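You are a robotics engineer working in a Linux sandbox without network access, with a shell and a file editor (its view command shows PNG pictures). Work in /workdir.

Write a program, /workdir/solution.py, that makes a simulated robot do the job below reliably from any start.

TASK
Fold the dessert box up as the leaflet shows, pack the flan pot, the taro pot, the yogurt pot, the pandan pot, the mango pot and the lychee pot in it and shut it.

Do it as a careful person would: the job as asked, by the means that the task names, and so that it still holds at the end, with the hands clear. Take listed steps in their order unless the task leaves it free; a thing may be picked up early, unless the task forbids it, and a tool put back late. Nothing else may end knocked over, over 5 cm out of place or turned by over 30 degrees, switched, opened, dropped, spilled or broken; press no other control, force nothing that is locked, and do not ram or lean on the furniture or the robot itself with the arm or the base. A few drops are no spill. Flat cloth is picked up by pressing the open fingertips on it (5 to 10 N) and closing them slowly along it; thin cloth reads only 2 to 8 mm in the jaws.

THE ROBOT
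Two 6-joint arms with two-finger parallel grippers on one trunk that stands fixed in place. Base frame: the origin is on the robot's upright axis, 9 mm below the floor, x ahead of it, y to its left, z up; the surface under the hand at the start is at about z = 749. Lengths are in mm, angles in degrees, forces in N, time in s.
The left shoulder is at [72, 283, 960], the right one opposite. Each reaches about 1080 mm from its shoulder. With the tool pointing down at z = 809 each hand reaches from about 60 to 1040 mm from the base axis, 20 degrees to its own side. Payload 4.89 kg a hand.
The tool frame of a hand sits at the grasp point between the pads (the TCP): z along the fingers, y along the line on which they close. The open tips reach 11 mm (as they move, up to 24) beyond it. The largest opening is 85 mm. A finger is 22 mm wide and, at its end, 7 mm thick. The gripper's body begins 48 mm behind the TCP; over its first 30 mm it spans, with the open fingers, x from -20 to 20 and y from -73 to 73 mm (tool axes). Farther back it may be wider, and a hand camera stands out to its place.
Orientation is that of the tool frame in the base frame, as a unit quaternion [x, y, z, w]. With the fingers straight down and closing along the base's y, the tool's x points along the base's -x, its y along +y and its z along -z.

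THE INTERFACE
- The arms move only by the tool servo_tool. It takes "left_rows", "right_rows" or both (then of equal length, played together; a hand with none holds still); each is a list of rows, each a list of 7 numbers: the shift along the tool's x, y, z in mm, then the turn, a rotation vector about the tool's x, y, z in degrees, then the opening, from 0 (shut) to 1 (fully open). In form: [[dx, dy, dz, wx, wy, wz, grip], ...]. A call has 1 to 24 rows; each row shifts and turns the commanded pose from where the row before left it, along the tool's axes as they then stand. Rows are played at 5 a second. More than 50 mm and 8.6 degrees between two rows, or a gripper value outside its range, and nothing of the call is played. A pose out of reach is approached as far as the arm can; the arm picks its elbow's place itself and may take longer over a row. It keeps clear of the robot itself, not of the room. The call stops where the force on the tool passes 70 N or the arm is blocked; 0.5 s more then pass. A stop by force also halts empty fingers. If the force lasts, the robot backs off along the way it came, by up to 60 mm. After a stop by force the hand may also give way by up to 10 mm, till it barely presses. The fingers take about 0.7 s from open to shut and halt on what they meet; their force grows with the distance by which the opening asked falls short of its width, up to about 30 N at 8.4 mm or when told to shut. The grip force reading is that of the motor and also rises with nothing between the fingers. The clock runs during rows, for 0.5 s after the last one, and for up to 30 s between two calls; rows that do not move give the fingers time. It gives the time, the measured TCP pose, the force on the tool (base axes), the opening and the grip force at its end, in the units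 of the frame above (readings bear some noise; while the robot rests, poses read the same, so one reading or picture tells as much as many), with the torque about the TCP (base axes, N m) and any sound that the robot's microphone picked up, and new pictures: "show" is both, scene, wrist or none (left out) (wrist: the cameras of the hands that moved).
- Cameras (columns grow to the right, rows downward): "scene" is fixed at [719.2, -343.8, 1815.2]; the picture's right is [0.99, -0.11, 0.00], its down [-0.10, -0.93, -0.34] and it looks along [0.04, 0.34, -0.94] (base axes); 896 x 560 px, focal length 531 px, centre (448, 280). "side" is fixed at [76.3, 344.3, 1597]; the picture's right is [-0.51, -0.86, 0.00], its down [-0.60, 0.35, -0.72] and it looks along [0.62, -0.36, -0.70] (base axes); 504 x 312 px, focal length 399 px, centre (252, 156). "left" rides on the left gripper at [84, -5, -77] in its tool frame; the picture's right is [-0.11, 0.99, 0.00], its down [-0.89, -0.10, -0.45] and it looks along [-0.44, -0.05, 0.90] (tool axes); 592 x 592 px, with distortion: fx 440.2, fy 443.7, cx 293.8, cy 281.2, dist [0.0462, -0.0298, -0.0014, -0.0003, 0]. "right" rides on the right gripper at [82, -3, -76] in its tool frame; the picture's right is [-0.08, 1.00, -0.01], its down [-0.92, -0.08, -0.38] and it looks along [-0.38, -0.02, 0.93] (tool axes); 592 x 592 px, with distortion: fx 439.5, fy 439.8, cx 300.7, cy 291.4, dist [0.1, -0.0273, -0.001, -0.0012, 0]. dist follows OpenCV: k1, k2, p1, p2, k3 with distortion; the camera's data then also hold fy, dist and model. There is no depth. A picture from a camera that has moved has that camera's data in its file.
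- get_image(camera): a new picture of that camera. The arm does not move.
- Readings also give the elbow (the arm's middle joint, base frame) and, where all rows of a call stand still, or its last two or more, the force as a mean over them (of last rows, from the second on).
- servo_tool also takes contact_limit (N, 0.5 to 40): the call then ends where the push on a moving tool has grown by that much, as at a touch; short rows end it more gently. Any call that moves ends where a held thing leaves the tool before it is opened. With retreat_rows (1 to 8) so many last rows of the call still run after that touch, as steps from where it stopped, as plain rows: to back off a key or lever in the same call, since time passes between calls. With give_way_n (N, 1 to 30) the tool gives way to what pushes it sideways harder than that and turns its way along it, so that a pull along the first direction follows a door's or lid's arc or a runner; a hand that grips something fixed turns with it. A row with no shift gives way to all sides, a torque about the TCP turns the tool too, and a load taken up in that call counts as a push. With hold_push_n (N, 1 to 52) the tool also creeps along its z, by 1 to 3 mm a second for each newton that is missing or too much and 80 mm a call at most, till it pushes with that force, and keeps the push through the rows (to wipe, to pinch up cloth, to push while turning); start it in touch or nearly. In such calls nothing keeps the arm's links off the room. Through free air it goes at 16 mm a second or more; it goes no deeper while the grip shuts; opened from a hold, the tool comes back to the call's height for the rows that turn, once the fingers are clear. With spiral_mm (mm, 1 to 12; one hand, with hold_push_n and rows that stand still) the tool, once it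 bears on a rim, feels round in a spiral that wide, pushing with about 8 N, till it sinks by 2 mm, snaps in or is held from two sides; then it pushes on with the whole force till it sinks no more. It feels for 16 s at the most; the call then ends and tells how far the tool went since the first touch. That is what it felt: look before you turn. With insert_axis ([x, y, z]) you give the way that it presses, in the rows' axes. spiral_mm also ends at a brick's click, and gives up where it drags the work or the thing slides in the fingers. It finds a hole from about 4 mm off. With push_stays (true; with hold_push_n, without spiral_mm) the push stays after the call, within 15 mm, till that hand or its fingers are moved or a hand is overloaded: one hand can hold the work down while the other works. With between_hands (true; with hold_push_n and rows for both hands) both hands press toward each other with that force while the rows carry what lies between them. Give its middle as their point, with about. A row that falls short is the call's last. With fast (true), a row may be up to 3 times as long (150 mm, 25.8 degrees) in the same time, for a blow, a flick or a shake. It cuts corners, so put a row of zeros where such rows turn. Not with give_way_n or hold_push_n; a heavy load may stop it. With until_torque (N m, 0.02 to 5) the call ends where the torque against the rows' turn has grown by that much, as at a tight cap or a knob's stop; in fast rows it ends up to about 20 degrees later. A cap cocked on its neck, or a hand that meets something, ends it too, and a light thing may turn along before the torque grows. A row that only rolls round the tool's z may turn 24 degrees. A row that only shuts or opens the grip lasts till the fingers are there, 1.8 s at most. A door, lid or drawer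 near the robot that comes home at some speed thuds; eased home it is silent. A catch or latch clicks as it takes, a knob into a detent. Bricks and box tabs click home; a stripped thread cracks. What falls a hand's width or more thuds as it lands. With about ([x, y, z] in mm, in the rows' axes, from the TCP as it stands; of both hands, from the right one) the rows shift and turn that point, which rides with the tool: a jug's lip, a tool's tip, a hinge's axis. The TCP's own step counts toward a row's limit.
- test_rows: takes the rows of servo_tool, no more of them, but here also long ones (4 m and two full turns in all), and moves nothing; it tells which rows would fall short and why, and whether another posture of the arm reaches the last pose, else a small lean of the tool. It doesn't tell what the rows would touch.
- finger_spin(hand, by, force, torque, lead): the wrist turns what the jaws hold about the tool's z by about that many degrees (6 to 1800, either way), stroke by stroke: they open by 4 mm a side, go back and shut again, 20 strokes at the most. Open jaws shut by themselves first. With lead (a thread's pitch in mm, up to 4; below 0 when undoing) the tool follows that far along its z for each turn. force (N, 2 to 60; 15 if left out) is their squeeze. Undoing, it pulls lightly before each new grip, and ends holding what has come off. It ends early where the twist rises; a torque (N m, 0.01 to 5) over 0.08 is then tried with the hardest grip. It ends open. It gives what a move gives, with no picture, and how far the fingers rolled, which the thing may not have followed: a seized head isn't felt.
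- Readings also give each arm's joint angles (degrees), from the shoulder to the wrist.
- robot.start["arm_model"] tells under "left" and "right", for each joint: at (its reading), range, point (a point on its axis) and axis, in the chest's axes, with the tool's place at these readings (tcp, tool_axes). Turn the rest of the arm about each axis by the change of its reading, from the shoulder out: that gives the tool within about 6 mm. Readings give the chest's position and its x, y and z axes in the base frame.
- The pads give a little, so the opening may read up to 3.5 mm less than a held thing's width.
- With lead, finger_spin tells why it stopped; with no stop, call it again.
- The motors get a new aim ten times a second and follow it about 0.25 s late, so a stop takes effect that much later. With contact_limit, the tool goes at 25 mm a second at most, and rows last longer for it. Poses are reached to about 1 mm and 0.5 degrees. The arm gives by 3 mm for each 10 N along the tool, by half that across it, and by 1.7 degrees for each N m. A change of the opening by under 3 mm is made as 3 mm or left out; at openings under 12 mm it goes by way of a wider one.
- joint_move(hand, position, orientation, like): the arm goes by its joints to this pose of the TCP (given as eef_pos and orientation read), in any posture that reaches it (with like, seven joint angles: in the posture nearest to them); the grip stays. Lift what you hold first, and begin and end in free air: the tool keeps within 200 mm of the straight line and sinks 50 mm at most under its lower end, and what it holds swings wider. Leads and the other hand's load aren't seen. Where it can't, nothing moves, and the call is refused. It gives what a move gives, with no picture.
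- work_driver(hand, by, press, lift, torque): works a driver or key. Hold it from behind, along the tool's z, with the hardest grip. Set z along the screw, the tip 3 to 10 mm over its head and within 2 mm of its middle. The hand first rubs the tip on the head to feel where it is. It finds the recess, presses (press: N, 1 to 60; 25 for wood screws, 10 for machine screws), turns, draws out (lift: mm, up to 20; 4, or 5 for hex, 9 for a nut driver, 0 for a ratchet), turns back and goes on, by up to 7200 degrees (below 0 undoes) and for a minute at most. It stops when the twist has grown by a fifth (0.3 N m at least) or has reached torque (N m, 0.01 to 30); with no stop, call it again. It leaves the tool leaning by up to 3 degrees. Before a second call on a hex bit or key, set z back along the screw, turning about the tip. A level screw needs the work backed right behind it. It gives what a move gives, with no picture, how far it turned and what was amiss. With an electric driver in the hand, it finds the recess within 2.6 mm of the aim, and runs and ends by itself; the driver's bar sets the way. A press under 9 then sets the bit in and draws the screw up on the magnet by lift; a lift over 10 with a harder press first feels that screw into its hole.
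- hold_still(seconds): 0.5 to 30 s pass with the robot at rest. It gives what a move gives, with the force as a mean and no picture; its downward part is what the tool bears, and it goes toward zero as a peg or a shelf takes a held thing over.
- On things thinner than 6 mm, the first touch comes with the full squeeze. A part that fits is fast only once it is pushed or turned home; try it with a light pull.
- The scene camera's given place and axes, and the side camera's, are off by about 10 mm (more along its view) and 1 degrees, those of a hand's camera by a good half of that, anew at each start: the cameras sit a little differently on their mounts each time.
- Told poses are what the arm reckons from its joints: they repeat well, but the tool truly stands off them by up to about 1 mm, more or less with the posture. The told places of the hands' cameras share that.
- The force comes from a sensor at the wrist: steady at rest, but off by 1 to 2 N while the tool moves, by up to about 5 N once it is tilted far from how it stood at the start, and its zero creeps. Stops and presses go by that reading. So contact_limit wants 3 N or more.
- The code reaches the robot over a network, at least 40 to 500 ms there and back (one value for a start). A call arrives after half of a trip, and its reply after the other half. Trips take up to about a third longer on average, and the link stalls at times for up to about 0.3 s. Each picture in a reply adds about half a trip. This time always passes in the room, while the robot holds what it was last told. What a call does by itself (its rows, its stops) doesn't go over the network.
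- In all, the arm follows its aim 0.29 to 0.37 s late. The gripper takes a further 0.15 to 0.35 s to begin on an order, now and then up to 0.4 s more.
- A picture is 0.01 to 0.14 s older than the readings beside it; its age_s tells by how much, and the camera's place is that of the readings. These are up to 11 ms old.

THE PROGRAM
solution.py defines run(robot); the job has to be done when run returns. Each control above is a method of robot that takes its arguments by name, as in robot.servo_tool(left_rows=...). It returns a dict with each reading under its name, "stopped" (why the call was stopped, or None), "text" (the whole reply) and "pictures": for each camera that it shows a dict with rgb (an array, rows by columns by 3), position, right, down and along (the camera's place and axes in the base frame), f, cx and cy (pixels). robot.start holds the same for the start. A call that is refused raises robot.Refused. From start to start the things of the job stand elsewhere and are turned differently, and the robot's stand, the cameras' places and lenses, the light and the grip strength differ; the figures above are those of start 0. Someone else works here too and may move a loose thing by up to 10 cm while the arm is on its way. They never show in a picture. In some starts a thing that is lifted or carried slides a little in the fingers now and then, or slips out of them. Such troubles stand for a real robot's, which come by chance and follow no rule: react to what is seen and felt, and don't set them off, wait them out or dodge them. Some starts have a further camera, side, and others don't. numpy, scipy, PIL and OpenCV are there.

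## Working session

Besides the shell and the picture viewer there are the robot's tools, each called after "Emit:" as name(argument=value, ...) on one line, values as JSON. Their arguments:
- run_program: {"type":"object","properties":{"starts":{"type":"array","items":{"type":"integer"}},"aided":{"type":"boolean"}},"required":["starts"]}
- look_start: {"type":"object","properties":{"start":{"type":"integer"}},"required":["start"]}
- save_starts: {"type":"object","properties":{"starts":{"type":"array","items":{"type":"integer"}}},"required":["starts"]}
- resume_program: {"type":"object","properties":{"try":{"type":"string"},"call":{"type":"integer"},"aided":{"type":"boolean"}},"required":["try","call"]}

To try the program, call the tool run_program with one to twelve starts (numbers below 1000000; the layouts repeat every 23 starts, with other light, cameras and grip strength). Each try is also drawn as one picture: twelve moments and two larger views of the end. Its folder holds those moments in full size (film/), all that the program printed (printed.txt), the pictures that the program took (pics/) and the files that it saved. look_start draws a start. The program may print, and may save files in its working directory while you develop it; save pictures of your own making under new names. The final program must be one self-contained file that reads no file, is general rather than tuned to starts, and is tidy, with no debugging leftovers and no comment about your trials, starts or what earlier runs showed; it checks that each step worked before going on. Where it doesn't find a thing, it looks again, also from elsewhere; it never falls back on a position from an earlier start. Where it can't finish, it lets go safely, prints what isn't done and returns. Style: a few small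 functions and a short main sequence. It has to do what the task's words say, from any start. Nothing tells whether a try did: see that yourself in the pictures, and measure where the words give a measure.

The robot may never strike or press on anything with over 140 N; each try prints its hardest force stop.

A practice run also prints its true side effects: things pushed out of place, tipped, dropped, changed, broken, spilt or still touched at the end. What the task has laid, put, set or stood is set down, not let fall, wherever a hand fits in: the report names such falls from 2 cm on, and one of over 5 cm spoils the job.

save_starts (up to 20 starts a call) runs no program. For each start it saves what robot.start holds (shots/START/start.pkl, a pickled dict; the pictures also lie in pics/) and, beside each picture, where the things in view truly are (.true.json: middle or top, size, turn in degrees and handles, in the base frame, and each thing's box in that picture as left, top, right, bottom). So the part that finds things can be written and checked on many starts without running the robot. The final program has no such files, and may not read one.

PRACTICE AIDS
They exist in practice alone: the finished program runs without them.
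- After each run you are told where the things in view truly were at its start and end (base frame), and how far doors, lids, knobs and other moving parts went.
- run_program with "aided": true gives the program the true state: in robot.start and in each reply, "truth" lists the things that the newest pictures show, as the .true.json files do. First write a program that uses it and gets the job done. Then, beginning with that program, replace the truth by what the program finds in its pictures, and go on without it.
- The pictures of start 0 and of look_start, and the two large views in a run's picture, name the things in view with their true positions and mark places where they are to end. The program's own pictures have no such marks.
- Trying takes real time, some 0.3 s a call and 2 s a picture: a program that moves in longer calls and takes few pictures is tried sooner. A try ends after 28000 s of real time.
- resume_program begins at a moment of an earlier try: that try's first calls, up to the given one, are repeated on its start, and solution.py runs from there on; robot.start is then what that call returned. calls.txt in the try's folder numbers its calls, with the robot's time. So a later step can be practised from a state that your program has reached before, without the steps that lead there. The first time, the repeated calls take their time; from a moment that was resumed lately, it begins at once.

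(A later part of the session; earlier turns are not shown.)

View /workdir/tmp/a.png

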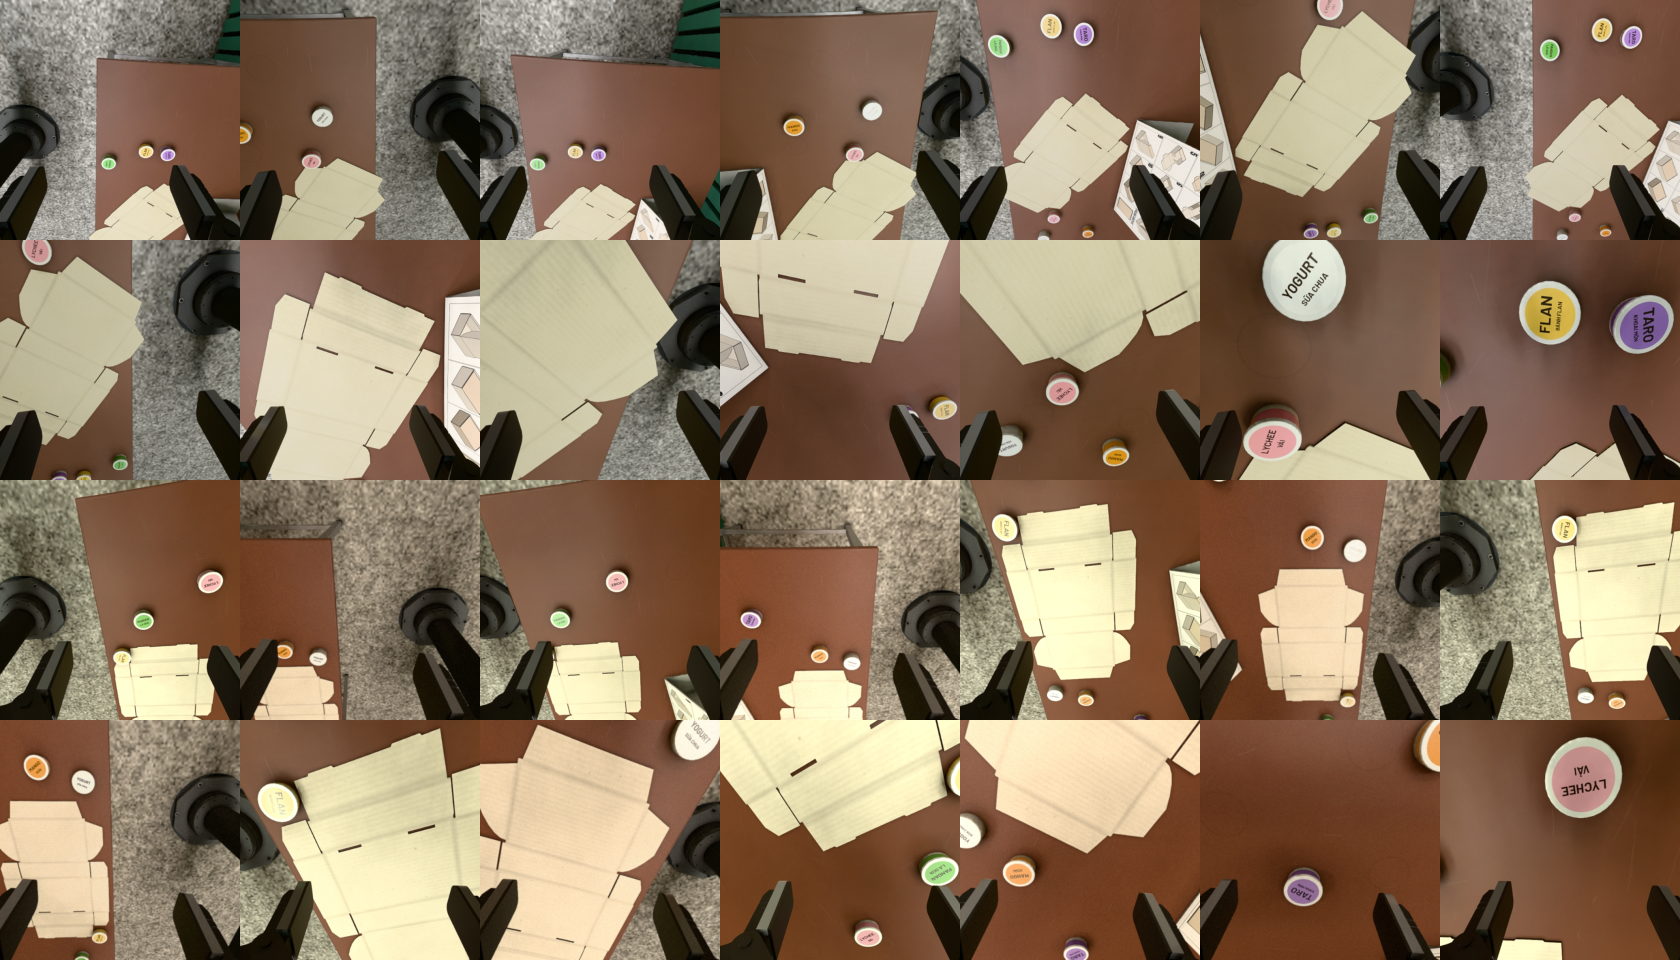

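```bash
cd /workdir && ls dev dev/old runs | head -120
```

```text
dev:
core.py
dbg.py
e1.py
e10.py
e11.py
e12.py
e13.py
e14.py
e15.py
e16.py
e2.py
e3.py
e4.py
e5.py
e6.py
e7.py
e8.py
e9.py
fold.py
fold_A.py
last.sh
lib0.py
mont.py
old
pack.py
truth.py
vis.py

dev/old:
core_030.py
fold_030.py
pack_030.py

runs:
003_start0
004_start0
005_start0
006_start0
007_start0
008_start0
009_start0
009_start23
010_start0
011_start0
012_start5
013_start5
014_start5
015_start5
016_start5
017_start5
018_start5
019_start5
020_start5
021_start5
022_start5
023_start5
024_start5
025_start5
026_start5
027_start5
028_start5
029_start5
030_start5
031_start0
031_start13
031_start15
031_start19
031_start21
031_start24
031_start3
031_start9
```

```bash
cd /workdir && cat dev/core.py dev/dbg.py
```

```text
import cv2
import numpy as np
from scipy.optimize import least_squares
from scipy.spatial.transform import Rotation

HANDS = ("left", "right")
UP = np.array([0.0, 0.0, 1.0])
FULL_GAP = 85.0


class Trouble(Exception):
    """A step that could not be done."""


def unit(v):
    v = np.asarray(v, float)
    return v / max(np.linalg.norm(v), 1e-9)


def heading(deg):
    return np.array([np.cos(np.radians(deg)), np.sin(np.radians(deg)), 0.0])


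def turn(rotvec_deg):
    return Rotation.from_rotvec(rotvec_deg, degrees=True).as_matrix()


def tool_axes(lean, roll):
    """Fingers down, rolled about the vertical, the wrist then leant toward `lean` (degrees)."""
    return turn([-lean[1], lean[0], 0]) @ turn([0, 0, roll]) @ np.diag([-1.0, 1.0, -1.0])


def finger_length(gap):
    """How far the fingertips reach beyond the TCP at this opening."""
    return np.sqrt(57.0 ** 2 - (gap / 2 - 5.6) ** 2) - 32.4


def hand_pose(tip, lean=(0, 0), roll=0.0, gap=0.0, finger=None):
    """[x, y, z, lean x, lean y, roll, gap] of the point midway between the fingertips.

    With `finger` (a direction), `tip` is the pad edge of the finger on that side."""
    tip = np.array(tip, float)
    if finger is not None:
        across = tool_axes(lean, roll)[:, 1]
        tip -= np.sign(across @ finger) * across * gap / 2
    return np.array([*tip, lean[0], lean[1], roll, gap])


def tcp_of(pose):
    axes = tool_axes(pose[3:5], pose[5])
    return pose[:3] - finger_length(pose[6]) * axes[:, 2], axes


class Arms:
    """Moves the hands through poses and keeps track of what was commanded."""

    def __init__(self, robot):
        self.robot, self.reply = robot, robot.start
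        self.aim = {h: self.measured(h, min(FULL_GAP, self.gap(h))) for h in HANDS}

    def gap(self, hand):
        return self.reply[hand + "_finger_gap"]

    def force(self, hand):
        return np.array(self.reply[hand + "_contact_force"])

    def measured(self, hand, gap=None):
        gap = self.aim[hand][6] if gap is None else gap
        axes = Rotation.from_quat(self.reply[hand + "_orientation"]).as_matrix()
        lean = -unit(axes[:2, 2]) * np.degrees(np.arccos(min(1.0, -axes[2, 2])))
        rolled = turn([lean[1], -lean[0], 0]) @ -axes[:, 0]
        tip = self.reply[hand + "_eef_pos"] + finger_length(gap) * axes[:, 2]
        return hand_pose(tip, lean, np.degrees(np.arctan2(rolled[1], rolled[0])), gap)

    def steps(self, hand, poses, speed):
        path = [self.aim[hand]]
        for pose in poses:
            start, change = path[-1], pose - path[-1]
            count = max(np.linalg.norm(change[:3]) * 5 / speed, np.linalg.norm(change[3:6]) / 6.5, 1)
            path += [start + change * k for k in np.linspace(0, 1, int(np.ceil(count)) + 1)[1:]]
        return path

    def move(self, hand, *poses, speed=190, **options):
        return self.move_both({hand: poses}, speed, **options)

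    def move_both(self, ways, speed=190, **options):
        """Plays the poses at `speed` mm/s. True if they were played to the end."""
        paths = {h: self.steps(h, poses, speed) for h, poses in ways.items()}
        count = max(map(len, paths.values()))
        paths = {h: p + p[-1:] * (count - len(p)) for h, p in paths.items()}
        for first in range(0, count - 1, 24):
            parts = {h: p[first:first + 25] for h, p in paths.items()}
            rows = {h + "_rows": [row_between(a, b) for a, b in zip(p, p[1:])] for h, p in parts.items()}
            self.reply = self.robot.servo_tool(show="none", **rows, **options)
            short = self.reply["stopped"] or "out of reach" in self.reply["text"]
            for h, part in parts.items():
                self.aim[h] = self.measured(h, part[-1][6]) if short else part[-1]
            if self.reply["stopped"]:
                self.aim = {h: self.measured(h) for h in HANDS}
                return False
        return not short

    def shift(self, hand, by, speed=190, gap=None, **options):
        pose = self.aim[hand] + [*by, 0, 0, 0, 0]
        pose[6] = pose[6] if gap is None else gap
        return self.move(hand, pose, speed=speed, **options)

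    def travel(self, hand, pose, height, careful=0.0):
        """Up to `height`, across and down to the pose, feeling its way over the last `careful` mm."""
        rise, over, near = self.aim[hand].copy(), pose.copy(), pose.copy()
        near[2] += careful
        rise[2], over[2] = max(rise[2], height), max(near[2], height)
        done = self.move(hand, rise, over, near)
        if not done or careful and not self.move(hand, pose, speed=25, contact_limit=8):
            raise Trouble(f"the {hand} hand did not get to its place")

    def wait(self, seconds):
        self.reply = self.robot.hold_still(seconds=seconds)


def row_between(a, b):
    (from_at, from_axes), (to_at, to_axes) = tcp_of(a), tcp_of(b)
    spin = Rotation.from_matrix(from_axes.T @ to_axes).as_rotvec(degrees=True)
    return [float(x) for x in (*(from_axes.T @ (to_at - from_at)), *spin, np.clip(b[6] / FULL_GAP, 0, 1))]

np.set_printoptions(precision=1, suppress=True, linewidth=200)
_log = open('log.txt', 'w')
def log(*a):
    _log.write(' '.join(map(str, a)) + '\n'); _log.flush()
class Spy:
    """wraps robot: logs odd reply lines, collects truth"""
    def __init__(s, robot):
        s.r = robot; s.start = robot.start; s.Refused = robot.Refused; s.T = {}; s.n = 0; s.fresh = set(); s.note(robot.start)
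    def note(s, r):
        tr = r.get('truth') or []
        if isinstance(tr, dict): tr = tr['things']
        for t in tr: s.T[t['name'].replace('dessert box ', '')] = t
        s.fresh = {t['name'].replace('dessert box ', '') for t in tr}
    def __getattr__(s, name):
        def call(**kw):
            r = getattr(s.r, name)(**kw); s.n += 1; s.note(r)
            if name != 'get_image':
                for l in r['text'].split('\n'):
                    if l and not l.startswith(('t:', 'left_', 'right_', 'chest', 'left joints', 'right joints', 'hardest', 'stops so')) and 'by as much as was asked' not in l: log(f'   >>#{s.n}', l[:260])
            return r
        return call
    def ang(s, tag='', *cams):
        fresh = set()
        for c in cams or ('scene',):
            s.get_image(camera=c); fresh |= s.fresh
        if not s.T: return log(f'#{s.n}', tag)
        b = s.T['dessert box']
        log(f'#{s.n}', tag, *[f"{''.join(w[0] for w in n.split())}={t['now']:.0f}" for n, t in sorted(s.T.items()) if 'now' in t and n in fresh and abs(t['now']) > .5], '|', *b['centre'], b['yaw'], b['tilt'])
```

```bash
cd /workdir && cat dev/fold.py dev/pack.py
```

```text
U, V = np.array([1.0, 0, 0]), np.array([0, 1.0, 0])


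class Box:
    """The box's own frame: u across it, v toward the lid, z up from the table."""

    def __init__(self, origin, yaw, width, depth, height):
        self.origin, self.yaw = np.array(origin, float), yaw
        self.w, self.d, self.h = width / 2, depth / 2, height

    def moved(self, origin, yaw):
        return Box([*origin[:2], self.origin[2]], yaw, 2 * self.w, 2 * self.d, self.h)

    def placed(self, point, at, yaw):
        """The box turned to `yaw`, with its `point` lying on `at`."""
        return self.moved(at - self.moved([0, 0], yaw).at(point), yaw)

    def axes(self):
        return np.column_stack([heading(self.yaw), heading(self.yaw + 90), UP])

    def at(self, point):
        return self.origin + np.asarray(point, float) @ self.axes().T

    def local(self, point):
        return (np.asarray(point, float) - self.origin) @ self.axes()

    def facing(self, direction):
        return max((U, -U, V, -V), key=lambda axis: self.axes() @ axis @ direction)

    def side(self, hand):
        """The axis of the box that points most toward this hand's own side."""
        return self.facing(V if hand == "left" else -V)

    def near(self):
        """The axis of the box that points most toward the robot."""
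        return self.facing(-U)

    def pose(self, point, lean, camera, gap=0.0, finger=None):
        axes = self.axes()
        back = -axes @ camera
        return hand_pose(self.at(point), axes @ lean, np.degrees(np.arctan2(back[1], back[0])), gap,
                         None if finger is None else axes @ finger)


def wrapped(deg):
    return (deg + 180) % 360 - 180


def swung(hinge, out, angle, reach, behind=0.0):
    """The point `reach` from a hinge and `behind` a panel that has been folded by `angle`."""
    c, s = heading(angle)[:2]
    return hinge + (reach * c + behind * s) * out + (reach * s - behind * c) * UP


def between(box, goal, pivot, spin):
    """Poses of the box on its way to the goal, turning by `spin` about its point `pivot`."""
    return [box.placed(pivot, (1 - k) * box.at(pivot) + k * goal.at(pivot), box.yaw + k * spin)
            for k in np.linspace(0, 1, 3 + int(abs(spin) / 6))]


def aside(arms, box, hand):
    arms.travel(hand, box.pose(230 * box.side(hand) + 130 * UP, 0 * U, box.near(), arms.aim[hand][6]), box.origin[2] + 100)


def let_go(arms, hand, by=30):
    top = arms.aim[hand] + [0, 0, by, 0, 0, 0, 0]
    if not arms.move(hand, top, speed=60):
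        arms.move(hand, top)


def drag(arms, box, hand, goal):
    arms.travel(hand, hand_pose(box.at(20 * UP)), box.origin[2] + 85)
    arms.shift(hand, -22 * UP, speed=30); st(arms, box, 'press', hand)
    arms.shift(hand, goal.origin - box.origin, speed=80)
    st(arms, goal, 'dragged', hand)
    let_go(arms, hand)


def grip(arms, box, hand, point, camera):
    arms.travel(hand, box.pose(point, 0 * U, camera, 60), box.origin[2] + 100, 42)
    arms.shift(hand, 0 * UP, gap=0); st(arms, box, f'grip {arms.gap(hand)}', hand)


def release(arms, hand):
    arms.shift(hand, 0 * UP, gap=50)
    let_go(arms, hand, 50)


def carry(arms, box, hand, goal, spin, pivot=55 * V):
    start = arms.aim[hand]
    point = box.local(start[:3])
    arms.move(hand, *[hand_pose(b.at(point), roll=start[5] + b.yaw - box.yaw) for b in between(box, goal, pivot, spin)], speed=90)
    st(arms, goal, 'carried', hand); log('want', goal.origin, goal.yaw)


def hold(arms, box, hand, point, lean=10, gap=40):
    side = box.side(hand)
    arms.travel(hand, box.pose(point + 75 * UP, lean * side, side, gap), box.origin[2] + 85)
    arms.shift(hand, -58 * UP, speed=70)
    arms.shift(hand, -28 * UP, speed=35)
    st(arms, box, 'hold', hand)


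def lay_over(arms, box, hand, hinge, out, length, camera, angle, seconds, away=0 * U):
    hinge = hinge + 1.5 * UP
    def at(fold, reach):
        lean = np.interp(fold, [10, 70], [40, 10 if length < 70 else 25])
        gap = np.interp(fold, [50, 130, 160], [60, 30, 20])
        return box.pose(swung(hinge, out, fold, reach, 1.5), lean * out + away * np.interp(fold, [20, 90], [0, 1]), camera, gap, out)
    def arc(first, last):
        return [at(a, length - 12) for a in np.linspace(first, last, 2 + int(abs(last - first) / 9))]
    def reached():
        pose = arms.measured(hand)
        pad = box.local(2 * pose[:3] - hand_pose(pose[:3], pose[3:5], *pose[5:], box.axes() @ out)[:3]) - hinge
        return np.degrees(np.arctan2(pad[2], pad @ out)) % 360
    below = -np.degrees(16 / length)
    arms.travel(hand, at(0, length + 12) + [0, 0, 25, 0, 0, 0, 0], box.origin[2] + 100)
    arms.move(hand, at(below, length + 12), *arc(below, angle + 3), speed=max(55, length / 2))
    for _ in range(5):
        st(arms, box, f'sweep {reached():.0f}', hand); arms.robot.ang('folded', hand)
        if reached() > angle - 2 or np.linalg.norm(arms.force(hand)) > 35:
            break
        arms.shift(hand, -min(6, angle - reached() + 2) * UP, speed=20)
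    arms.wait(seconds)
    arms.move(hand, *arc(angle, angle * 0.5), speed=80); arms.robot.ang('released', hand)


def fold_ear(arms, box, hand, end):
    side = box.side(hand)
    hinge = side * box.w + (box.d - 3.5) * end
    def at(inside, beyond, gap=0, z=box.h - 32, lean=3):
        return box.pose(hinge - inside * side + beyond * end + z * UP, lean * side, box.near(), gap, -side)
    low = [at(*p, 0, 9, 15) for p in ((-72, 26), (-55, 44), (-30, 54), (0, 54), (18, 44))]
    arms.travel(hand, low[0], box.origin[2] + 85, 50)
    arms.move(hand, *low, speed=60); st(arms, box, 'low', hand); arms.robot.ang('low', hand)
    arms.move(hand, at(28, 28), at(30, 19), at(30, 19, 54), speed=60)
    arms.move(hand, at(27, 0, 52), at(24, -22, 50), at(15, -24, 17), speed=50)
    st(arms, box, 'ear', hand)
    arms.move(hand, at(24, -22, 50), at(27, 0, 52), at(27, 22, 52), speed=70)
    arms.robot.ang('released', hand)


def roll_front(arms, box, hand):
    side = box.side(hand)
    foot = 40 * side - box.d * V + 1.5 * UP
    top = foot + (box.h - 0.7) * UP
    def at(point, lean, gap=70):
        return box.pose(point, -lean * V, side, gap, V)
    arms.travel(hand, at(swung(foot, -V, 22, 2 * box.h + 35), 45), box.origin[2] + 130)
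    up = [at(swung(foot, -V, a, box.h + 38, 4), 45) for a in np.linspace(30, 90, 7)]
    arms.move(hand, *up, speed=70); st(arms, box, 'up', hand); arms.robot.ang('up', hand)
    for a in (120, 150, 180):
        arms.move(hand, *[at(swung(top, -V, b, 38, 4), 45 - (b - 90) / 4.5) for b in (a - 15, a)], speed=40); st(arms, box, 'over', hand); arms.robot.ang('over', hand)
    for a, reach in ((180, 32), (200, 32), (220, 33), (230, 40), (240, box.h - 12), (250, box.h - 10)):
        tip, lean = swung(top + 7 * V, -V, a, reach, 1.5), (270 - a) / 4
        gap = (tip[1] + box.d + 2) / np.cos(np.radians(lean))
        arms.move(hand, at(tip, lean, gap), speed=20); st(arms, box, f'down {a} {gap:.0f} {arms.gap(hand)}', hand)
        if arms.force(hand)[2] > 25: return
    arms.move(hand, box.pose(foot + 3.5 * V + 17 * UP, 0 * V, side, 6), speed=15); st(arms, box, f'pinch {arms.gap(hand)}', hand)
    release(arms, hand)
    arms.move(hand, box.pose(top + 3.5 * V + 10 * UP, 0 * V, side, 0))
    arms.shift(hand, -21 * UP, speed=25); st(arms, box, 'press', hand)
    let_go(arms, hand)


def rock(arms, box, hand, hinge, out, reach, lean, camera):
    arc = [box.pose(swung(hinge, out, a, reach, -4), lean, camera) for a in np.linspace(66, 0, 12)]
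    arms.travel(hand, arc[0], box.origin[2] + 240)
    arms.move(hand, *arc, speed=60)
    arms.shift(hand, -14 * UP, speed=35); st(arms, box, 'rocked', hand)


def st(arms, box, tag, *hands):
    log(f'#{arms.robot.n}', tag, *[f"{h[0]} {box.local(arms.measured(h)[:3])} e{(arms.measured(h) - arms.aim[h])[:3] @ box.axes()} F{arms.force(h) @ box.axes()}" for h in hands or HANDS])


def true_box(robot, h):
    b = robot.T['dessert box']
    return Box([*b['centre'][:2], b['foot_top_z'][0] + .4], b['yaw'], *b['size'][:2], h)


BASES = {"left": np.array([60.0, 420.0, 0]), "right": np.array([60.0, -420.0, 0])}


def bearing(v):
    return np.degrees(np.arctan2(v[1], v[0]))


def within_roll(hand, pose):
    ahead = bearing(pose[:3] - BASES[hand])
    pose = pose.copy()
    pose[5] = ahead + wrapped(pose[5] - ahead)
    return pose


def pot_pose(hand, foot, roll, lean, gap):
    tip = foot + 9 * UP - 11 * np.tan(np.radians(lean)) * heading(roll)
    return within_roll(hand, hand_pose(tip, lean * heading(roll), roll, gap))


def move_pot(arms, box, hand, foot, width, place, roll, lean):
    level = box.origin[2] + 110
    ahead = bearing(foot - BASES[hand])
    down = pot_pose(hand, place, roll, lean, width - 7)
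    far = np.linalg.norm((foot - BASES[hand])[:2]) > 780
    take = ahead + 150 * np.sign(down[5] - ahead) if far else roll
    arms.travel(hand, pot_pose(hand, foot, take, lean, width + 22), level, 0); st(arms, box, 'at pot', hand)
    arms.shift(hand, 0 * UP, gap=width - 7); st(arms, box, f'got {arms.gap(hand)} {arms.reply[hand + "_finger_force"]}', hand)
    arms.travel(hand, down + [0, 0, 30, 0, 0, 0, 0], level)
    arms.move(hand, down - [0, 0, 1.5, 0, 0, 0, 0], speed=25, contact_limit=6); st(arms, box, f'put {arms.gap(hand)}', hand)
    arms.shift(hand, 0 * UP, gap=width + 5); st(arms, box, f'open {arms.gap(hand)}', hand)
    let_go(arms, hand, 60)


def shut(arms, box, F, L):
    robot = arms.robot
    side = box.side(F)
    arms.travel(F, box.pose((box.w - 30) * side - (box.d - 3.5) * V + 37 * UP, 30 * side, side, 36), box.origin[2] + 110, 30)
    arms.shift(F, 0 * UP, gap=0); st(arms, box, f'grip {arms.gap(F)}', F)
    lid, flap = 2 * box.d - 10.4, box.h - 9
    foot = box.d * V + 1.5 * UP
    top = foot + box.h * UP
    def raised(a):
        point = swung(foot, V, a, box.h + lid - 15, 1.5) if a < 90 else swung(top, V, a, lid - 15, 1.5)
        return box.pose(swung(point, V, -45, np.interp(a, [45, 135], [12, 2])), 45 * V, -side)
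    def fork(tilt, slack=0):
        on_lid, behind = swung(top, V, 180 - tilt, 66, 1.5), top + (1.5 + slack) * V - 12 * UP
        across = on_lid - behind
        return box.pose((on_lid + behind) / 2, np.degrees(np.arctan2(across[2], -across[1])) * V, -side, np.linalg.norm(across))
    def guide(tilt, fold):
        lean = 15 * -V + 15 * side
        ball = swung(swung(top, V, 180 - tilt, lid), V, 180 - tilt + fold, flap - 10 - 11 * np.radians(max(fold - 58, 0)), 12.5)
        pose = box.pose(ball, lean, side)
        pose[:3] += 11 * tcp_of(pose)[1][:, 2]
        return pose
    arms.travel(L, raised(20) + [*box.axes() @ V * 45, 0, 0, 0, 0], box.origin[2] + 200)
    arms.move(L, *[raised(a) for a in range(20, 111, 10)], speed=90); st(arms, box, '110'); robot.ang('110', 'scene')
    arms.shift(F, 0 * UP, gap=30); arms.shift(F, 40 * UP + 25 * box.axes() @ side, speed=60); arms.shift(F, 100 * box.axes() @ side)
    arms.move(L, *[raised(a) for a in (120, 130, 140)], speed=60); st(arms, box, '140'); robot.ang('140', 'scene')
    arms.move(L, fork(38, 10), speed=50); st(arms, box, 'fork'); robot.ang('fork', 'scene', F)
    arms.move(L, fork(34), fork(29), speed=30); st(arms, box, 'fork'); robot.ang('fork', 'scene', F)
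    arms.travel(F, guide(29, 30), box.origin[2] + 170)
    for a in (60, 75, 90, 105):
        arms.move(F, guide(29, a - 8), guide(29, a), speed=30); st(arms, box, f'guide {a}'); robot.ang('guide', 'scene', F)
    for t in (25, 21, 18):
        arms.move_both({F: [guide(t, 105)], L: [fork(t)]}, speed=15); st(arms, box, f'lower {t}'); robot.ang('lower', 'scene', F)
    arms.move(L, fork(14), speed=15); st(arms, box, 'in'); robot.ang('in', 'scene', F)
    arms.shift(F, box.axes() @ (10 * UP - 25 * V), speed=40); robot.ang('off', 'scene', F)
    for t in (8, 3, 0, -3, -6):
        arms.move(L, fork(t), speed=15); st(arms, box, f'close {t}', L); robot.ang('close', 'scene', F)
    arms.shift(L, box.axes() @ (15 * UP + 8 * V), speed=40); robot.ang('let go', 'scene', F)
    aside(arms, box, L); robot.ang('free', 'scene', F)
    arms.wait(20); robot.ang('later', 'scene', F)
```

```bash
cd /workdir && for f in e7 e10 e11 e14 e15 e16; do echo "#### $f"; cat dev/$f.py; done; cat dev/vis.py dev/truth.py dev/last.sh dev/mont.py
```

```text
#### e7


def run(robot):
    robot = Spy(robot); arms = Arms(robot)
    H = 58
    box = true_box(robot, H); F, L = HANDS
    drag(arms, box, F, box.moved([700, 86], box.yaw))
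    robot.ang('dragged'); box = true_box(robot, H)
    aside(arms, box, F)
    near = box.near()
    hold(arms, box, L, 50 * V - 25 * near, 20)
    lay_over(arms, box, F, box.w * near - 45 * V, near, box.h, -V, 157, 4)
    let_go(arms, L); aside(arms, box, L)
    grip(arms, box, F, box.w * near + (box.h - 32) * UP, -V)
    goal = box.moved([657, 34], -81)
    carry(arms, box, F, goal, wrapped(goal.yaw - box.yaw))
    release(arms, F); aside(arms, goal, F)
    robot.ang('carried'); box = true_box(robot, H)
    side = box.side(F)
    hold(arms, box, L, 8 * V - 35 * side)
    lay_over(arms, box, F, box.w * side - (box.d - 17) * V, side, box.h, -V, 157, 4)
    fold_ear(arms, box, F, -V); fold_ear(arms, box, F, V)
    let_go(arms, L); aside(arms, box, L)
    hold(arms, box, F, 8 * V + 35 * side)
    fold_ear(arms, box, L, V); fold_ear(arms, box, L, -V)
    let_go(arms, F); aside(arms, box, F); hold(arms, box, L, 62 * V - 14 * box.side(L), 17)
    robot.ang('tray', 'scene'); box = true_box(robot, H)
    lay_over(arms, box, F, 40 * box.side(F) - box.d * V, -V, 2 * box.h + 5, box.side(F), 90, 1)
    roll_front(arms, box, F)
    robot.ang('end', 'scene')
#### e10


def run(robot):
    robot = Spy(robot); arms = Arms(robot)
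    H = 58
    robot.ang('start', 'scene', 'left'); box = true_box(robot, H); F, L = HANDS
    let_go(arms, L); aside(arms, box, L); arms.shift(L, -100 * V + 60 * UP)
    grip(arms, box, F, box.w * box.side(L) + (box.h - 32) * UP, -V)
    lid = (box.d + box.h) * V
    goal = box.placed(lid + 78 * V, np.array([632.5, 30, 0]), box.yaw - 180)
    carry(arms, box, F, goal, -180)
    robot.ang('carried'); box = goal
    lay_over(arms, box, L, 50 * box.side(L) + box.d * V, V, 2 * box.h + 2 * box.d - 19, box.side(L), 88, 2)
    robot.ang('back', 'scene')
    arms.shift(L, 50 * UP - 30 * U)
    release(arms, F); aside(arms, box, F); robot.ang('free', 'scene')
    rock(arms, box, L, box.d * V + 25 * box.side(L), V, box.h + 50, 12 * box.side(L), box.side(L))
    robot.ang('rocked', 'scene')
    lay_over(arms, box, F, lid + 100 * V + (box.w - 3.5) * box.side(F), box.side(F), box.h - 8, V, 162, 4)
    robot.ang('wing', 'scene')
#### e11


def run(robot):
    robot = Spy(robot); arms = Arms(robot)
    H = 58
    robot.ang('start', 'scene'); box = Box([839, 61.5, 747.4], 99, 197, 146, H); F, L = HANDS
    arms.aim[L][2] -= 29.2
    lid = (box.d + box.h) * V
    aside(arms, box, F)
    arms.move(L, *[box.pose(swung(box.d * V + 25 * box.side(L), V, a, box.h + 50, -4), 12 * box.side(L), box.side(L)) for a in np.linspace(0, 50, 8)], speed=60)
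    robot.ang('let go', 'scene')
    aside(arms, box, L)
    rock(arms, box, F, box.d * V + 25 * box.side(F), V, box.h + 50, 12 * box.side(F), box.side(F))
    robot.ang('rocked', 'scene')
    lay_over(arms, box, L, lid + 100 * V + (box.w - 3.5) * box.side(L), box.side(L), box.h - 8, V, 162, 4)
    robot.ang('wing', 'scene')
    lay_over(arms, box, L, lid + (2 * box.d - 10) * V + 40 * box.side(L), V, box.h - 9, box.side(L), 168, 4, 12 * box.side(L))
    robot.ang('flap', 'scene')
    log(*[f"{n}: {t}\n" for n, t in robot.T.items() if 'lid' in n or n == 'back wall'])
    aside(arms, box, L)
    arms.move(F, *[box.pose(swung(box.d * V + 25 * box.side(F), V, a, box.h + 50, -4), 12 * box.side(F), box.side(F)) for a in np.linspace(0, 50, 8)], speed=60)
    robot.ang('let go', 'scene')
#### e14


def run(robot):
    robot = Spy(robot); arms = Arms(robot)
    H = 58
    robot.ang('start', 'scene'); box = Box([839.5, 61.5, 747.4], 99, 197, 146, H); F, L = HANDS
    arms.aim[F][2] -= 14.2
    lid = (box.d + box.h) * V
    lay_over(arms, box, L, lid + (2 * box.d - 10) * V + 40 * box.side(L), V, box.h - 9, box.side(L), 97, 2, 12 * box.side(L))
    aside(arms, box, L)
    let_go(arms, F)
    rock(arms, box, F, box.d * V + 25 * box.side(F), -V, 75, 12 * box.side(F), box.side(F))
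    let_go(arms, F); robot.ang('let go', 'scene')
    arms.travel(F, within_roll(F, box.pose(box.w * box.side(F) + (box.h - 32) * UP, 0 * U, -V, 60)), box.origin[2] + 100, 42)
    arms.shift(F, 0 * UP, gap=0); st(arms, box, f'grip {arms.gap(F)}', F)
    goal = box.moved(box.at(120 * V), box.yaw)
    carry(arms, box, F, goal, 0); box = goal
    release(arms, F); aside(arms, box, F); robot.ang('carried', 'scene')
    p = 50; back = max(box.d - 17 - p / 2, 28 + 1.5 * p - box.d); front = back - p - 3; out = min(p + 8, box.w - 39)
    for hand, name, u, v in ((F, 'lychee', 0, front), (L, 'mango', 0, back), (L, 'pandan', out, back), (L, 'taro', out, front), (F, 'flan', out, front), (F, 'yogurt', out, back)):
        side = box.side(hand)
        camera = side + (np.sign(v) * V if u else 0)
        place = u * side + v * V + 3 * UP
        for k in range(2):
            move_pot(arms, box, hand, np.array([*robot.T[name + ' pot']['centre'][:2], box.origin[2]]), p, box.at(place), bearing(-box.axes() @ camera), 25 if u else 0)
            aside(arms, box, hand)
            robot.ang(name, 'scene'); t = robot.T[name + ' pot']; log('   want', place, 'is', box.local(t['centre']), t['tilt'])
            if abs(box.local(t['centre'])[0]) < 100: break
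    box = true_box(robot, H)
    shut(arms, box, F, L)
#### e15


def run(robot):
    robot = Spy(robot); arms = Arms(robot)
    H = 58
    robot.ang('start', 'scene'); box = true_box(robot, H); F, L = HANDS
    p = 50; back = max(box.d - 17 - p / 2, 28 + 1.5 * p - box.d); front = back - p - 3; out = min(p + 8, box.w - 39)
    for hand, name, u, v in ((F, 'lychee', 0, front), (L, 'mango', 0, back), (L, 'pandan', out, back), (L, 'taro', out, front), (F, 'flan', out, front), (F, 'yogurt', out, back)):
        side = box.side(hand)
        camera = side + np.sign(v) * V if u else V
        place = u * side + v * V + 3 * UP
        for k in range(2):
            c = robot.T[name + ' pot']['centre'] if name + ' pot' in robot.T else dict(mango=(740, -295), pandan=(782, -376), flan=(864, 311), lychee=(705, 376), yogurt=(767, 504))[name]
            move_pot(arms, box, hand, np.array([*c[:2], box.origin[2]]), p, box.at(place), bearing(-box.axes() @ camera), 25 if u else 0)
            aside(arms, box, hand)
            robot.ang(name, 'scene'); t = robot.T[name + ' pot']; log('   want', place, 'is', box.local(t['centre']), t['tilt'])
            if abs(box.local(t['centre'])[0]) < 100: break
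    box = true_box(robot, H)
    shut(arms, box, F, L)
#### e16


def run(robot):
    import pickle
    robot = Spy(robot); arms = Arms(robot)
    shots = []
    def snap(tag, hands=HANDS):
        for h in hands:
            shots.append((tag, h, robot.get_image(camera=h)['pictures'][h]))
    sign = dict(left=1, right=-1)
    for x, y in ((650, 615), (820, 615), (820, 255), (650, 255)):
        arms.move_both({h: [hand_pose([x, sign[h] * y, 1120], roll=-90 * sign[h], gap=85)] * 2 for h in HANDS}, 240)
        snap('survey')
    box = true_box(robot, 55)
    for k in (-1, 1):
        ways = {}
        for h in HANDS:
            end = box.side(h)
            eye = box.at(55 * V + 150 * end)
            roll = k * 85 * sign[h] + bearing(eye - BASES[h])
            ways[h] = [hand_pose(eye + (40 if k < 0 else 50) * heading(roll) + 190 * UP + (k < 0) * sign[h] * 70 * V, roll=roll, gap=85)] * 2
        for h in HANDS:
            o = HANDS[h == 'left']
            arms.move_both({h: ways[h], o: [hand_pose([600, box.origin[1] + sign[o] * 450, 1000], roll=ways[o][0][5], gap=85)]}, 240); snap('low', [h])
    hand = 'left' if box.origin[1] > 0 else 'right'
    o = HANDS[hand == 'left']
    arms.move(o, hand_pose([600, box.origin[1] + sign[o] * 450, 1000], gap=85))
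    arms.travel(hand, hand_pose(box.at(20 * UP)), box.origin[2] + 85)
    arms.shift(hand, -30 * UP, speed=20, contact_limit=5); st(arms, box, 'touch', hand); log(arms.reply['stopped'])
    touch = arms.measured(hand)[2]
    arms.shift(hand, -13 * UP, speed=30); st(arms, box, 'press', hand)
    press = arms.measured(hand)[2]
    let_go(arms, hand, 100)
    pots = sorted([t['centre'] for n, t in robot.T.items() if n.endswith('pot')], key=lambda c: c[1])
    for h, c in (('right', pots[0]), ('left', pots[-1])):
        c = np.array([*c[:2], box.origin[2]])
        far = np.linalg.norm((c - BASES[h])[:2])
        roll = bearing(c - BASES[h]) + (0 if far > 860 else -90 * sign[h])
        tip = c + 60 * heading(roll) + 70 * UP if far <= 860 else c - (far - 870) * heading(roll) + 130 * UP
        arms.travel(h, hand_pose(tip, roll=roll, gap=85), box.origin[2] + 110); snap('pot', [h])
        arms.move(h, hand_pose([600, box.origin[1] + sign[h] * 450, 900], roll=roll, gap=85))
    snap('scene', ['scene'])
    pickle.dump(dict(shots=shots, T=robot.T, touch=touch, press=press), open('data.pkl', 'wb'))
import cv2, json, numpy as np
def load(f):
    c=json.load(open(f[:-4]+'.json')); c['rgb']=cv2.imread(f)[:,:,::-1].copy(); return c
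def project(c,P):
    d=np.asarray(P,float)-c['position']
    z=d@np.asarray(c['along']); x=d@np.asarray(c['right'])/z; y=d@np.asarray(c['down'])/z
    if 'dist' in c:
        k1,k2,p1,p2,k3=c['dist']; r2=x*x+y*y; s=1+k1*r2+k2*r2*r2+k3*r2**3
        x,y=np.where(r2<1.2,x*s+2*p1*x*y+p2*(r2+2*x*x),9),y*s+p1*(r2+2*y*y)+2*p2*x*y
    return np.stack([c['f']*x+c['cx'],c.get('fy',c['f'])*y+c['cy']],-1)
def ortho(c,o,yaw,xr,yr,z,s):
    a=np.radians(yaw); X,Y=np.meshgrid(np.arange(*xr,1/s),np.arange(*yr,1/s),indexing='ij')
    P=np.stack([o[0]+np.cos(a)*X-np.sin(a)*Y,o[1]+np.sin(a)*X+np.cos(a)*Y,X*0+z],-1)
    uv=project(c,P).astype(np.float32)
    return cv2.remap(c['rgb'],uv[...,0],uv[...,1],cv2.INTER_CUBIC)
import json,glob,numpy as np
def truth(n):
    T={}
    for f in glob.glob(f'/workdir/shots/{n}/pics/*.true.json'):
        d=json.load(open(f)); d=d['things'] if isinstance(d,dict) else d
        for t in d: T[t['name'].replace('dessert box ','')]=t
    return T
#!/bin/bash
cd /workdir; n=$(ls runs | tail -1 | cut -c1-3); date +%T
for d in runs/${n}_*; do echo "== $d"; cat $d/log.txt; tail -5 $d/printed.txt; done
import sys, cv2, numpy as np, os
# mont.py out cols width files...
out, cols, w = sys.argv[1], int(sys.argv[2]), int(sys.argv[3])
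ims=[]
for f in sys.argv[4:]:
    crop=None
    if ':' in f: f,c=f.split(':'); crop=list(map(int,c.split(',')))
    im=cv2.imread(f)
    if crop: im=im[crop[1]:crop[3],crop[0]:crop[2]]
    s=w/im.shape[1]
    im=cv2.resize(im,None,fx=s,fy=s,interpolation=cv2.INTER_AREA if s<1 else cv2.INTER_CUBIC)
    im=cv2.resize(im,(w,im.shape[0]))
    cv2.putText(im,os.path.basename(f)[:-4],(3,14),0,0.5,(0,0,255),1)
    ims.append(im)
rows=[]
for i in range(0,len(ims),cols):
    r=ims[i:i+cols]; h=max(x.shape[0] for x in r)
    r=[np.pad(x,((0,h-x.shape[0]),(0,0),(0,0))) for x in r]+[np.zeros((h,w,3),np.uint8)]*(cols-len(r))
    rows.append(np.hstack(r))
cv2.imwrite(out,np.vstack(rows))
```

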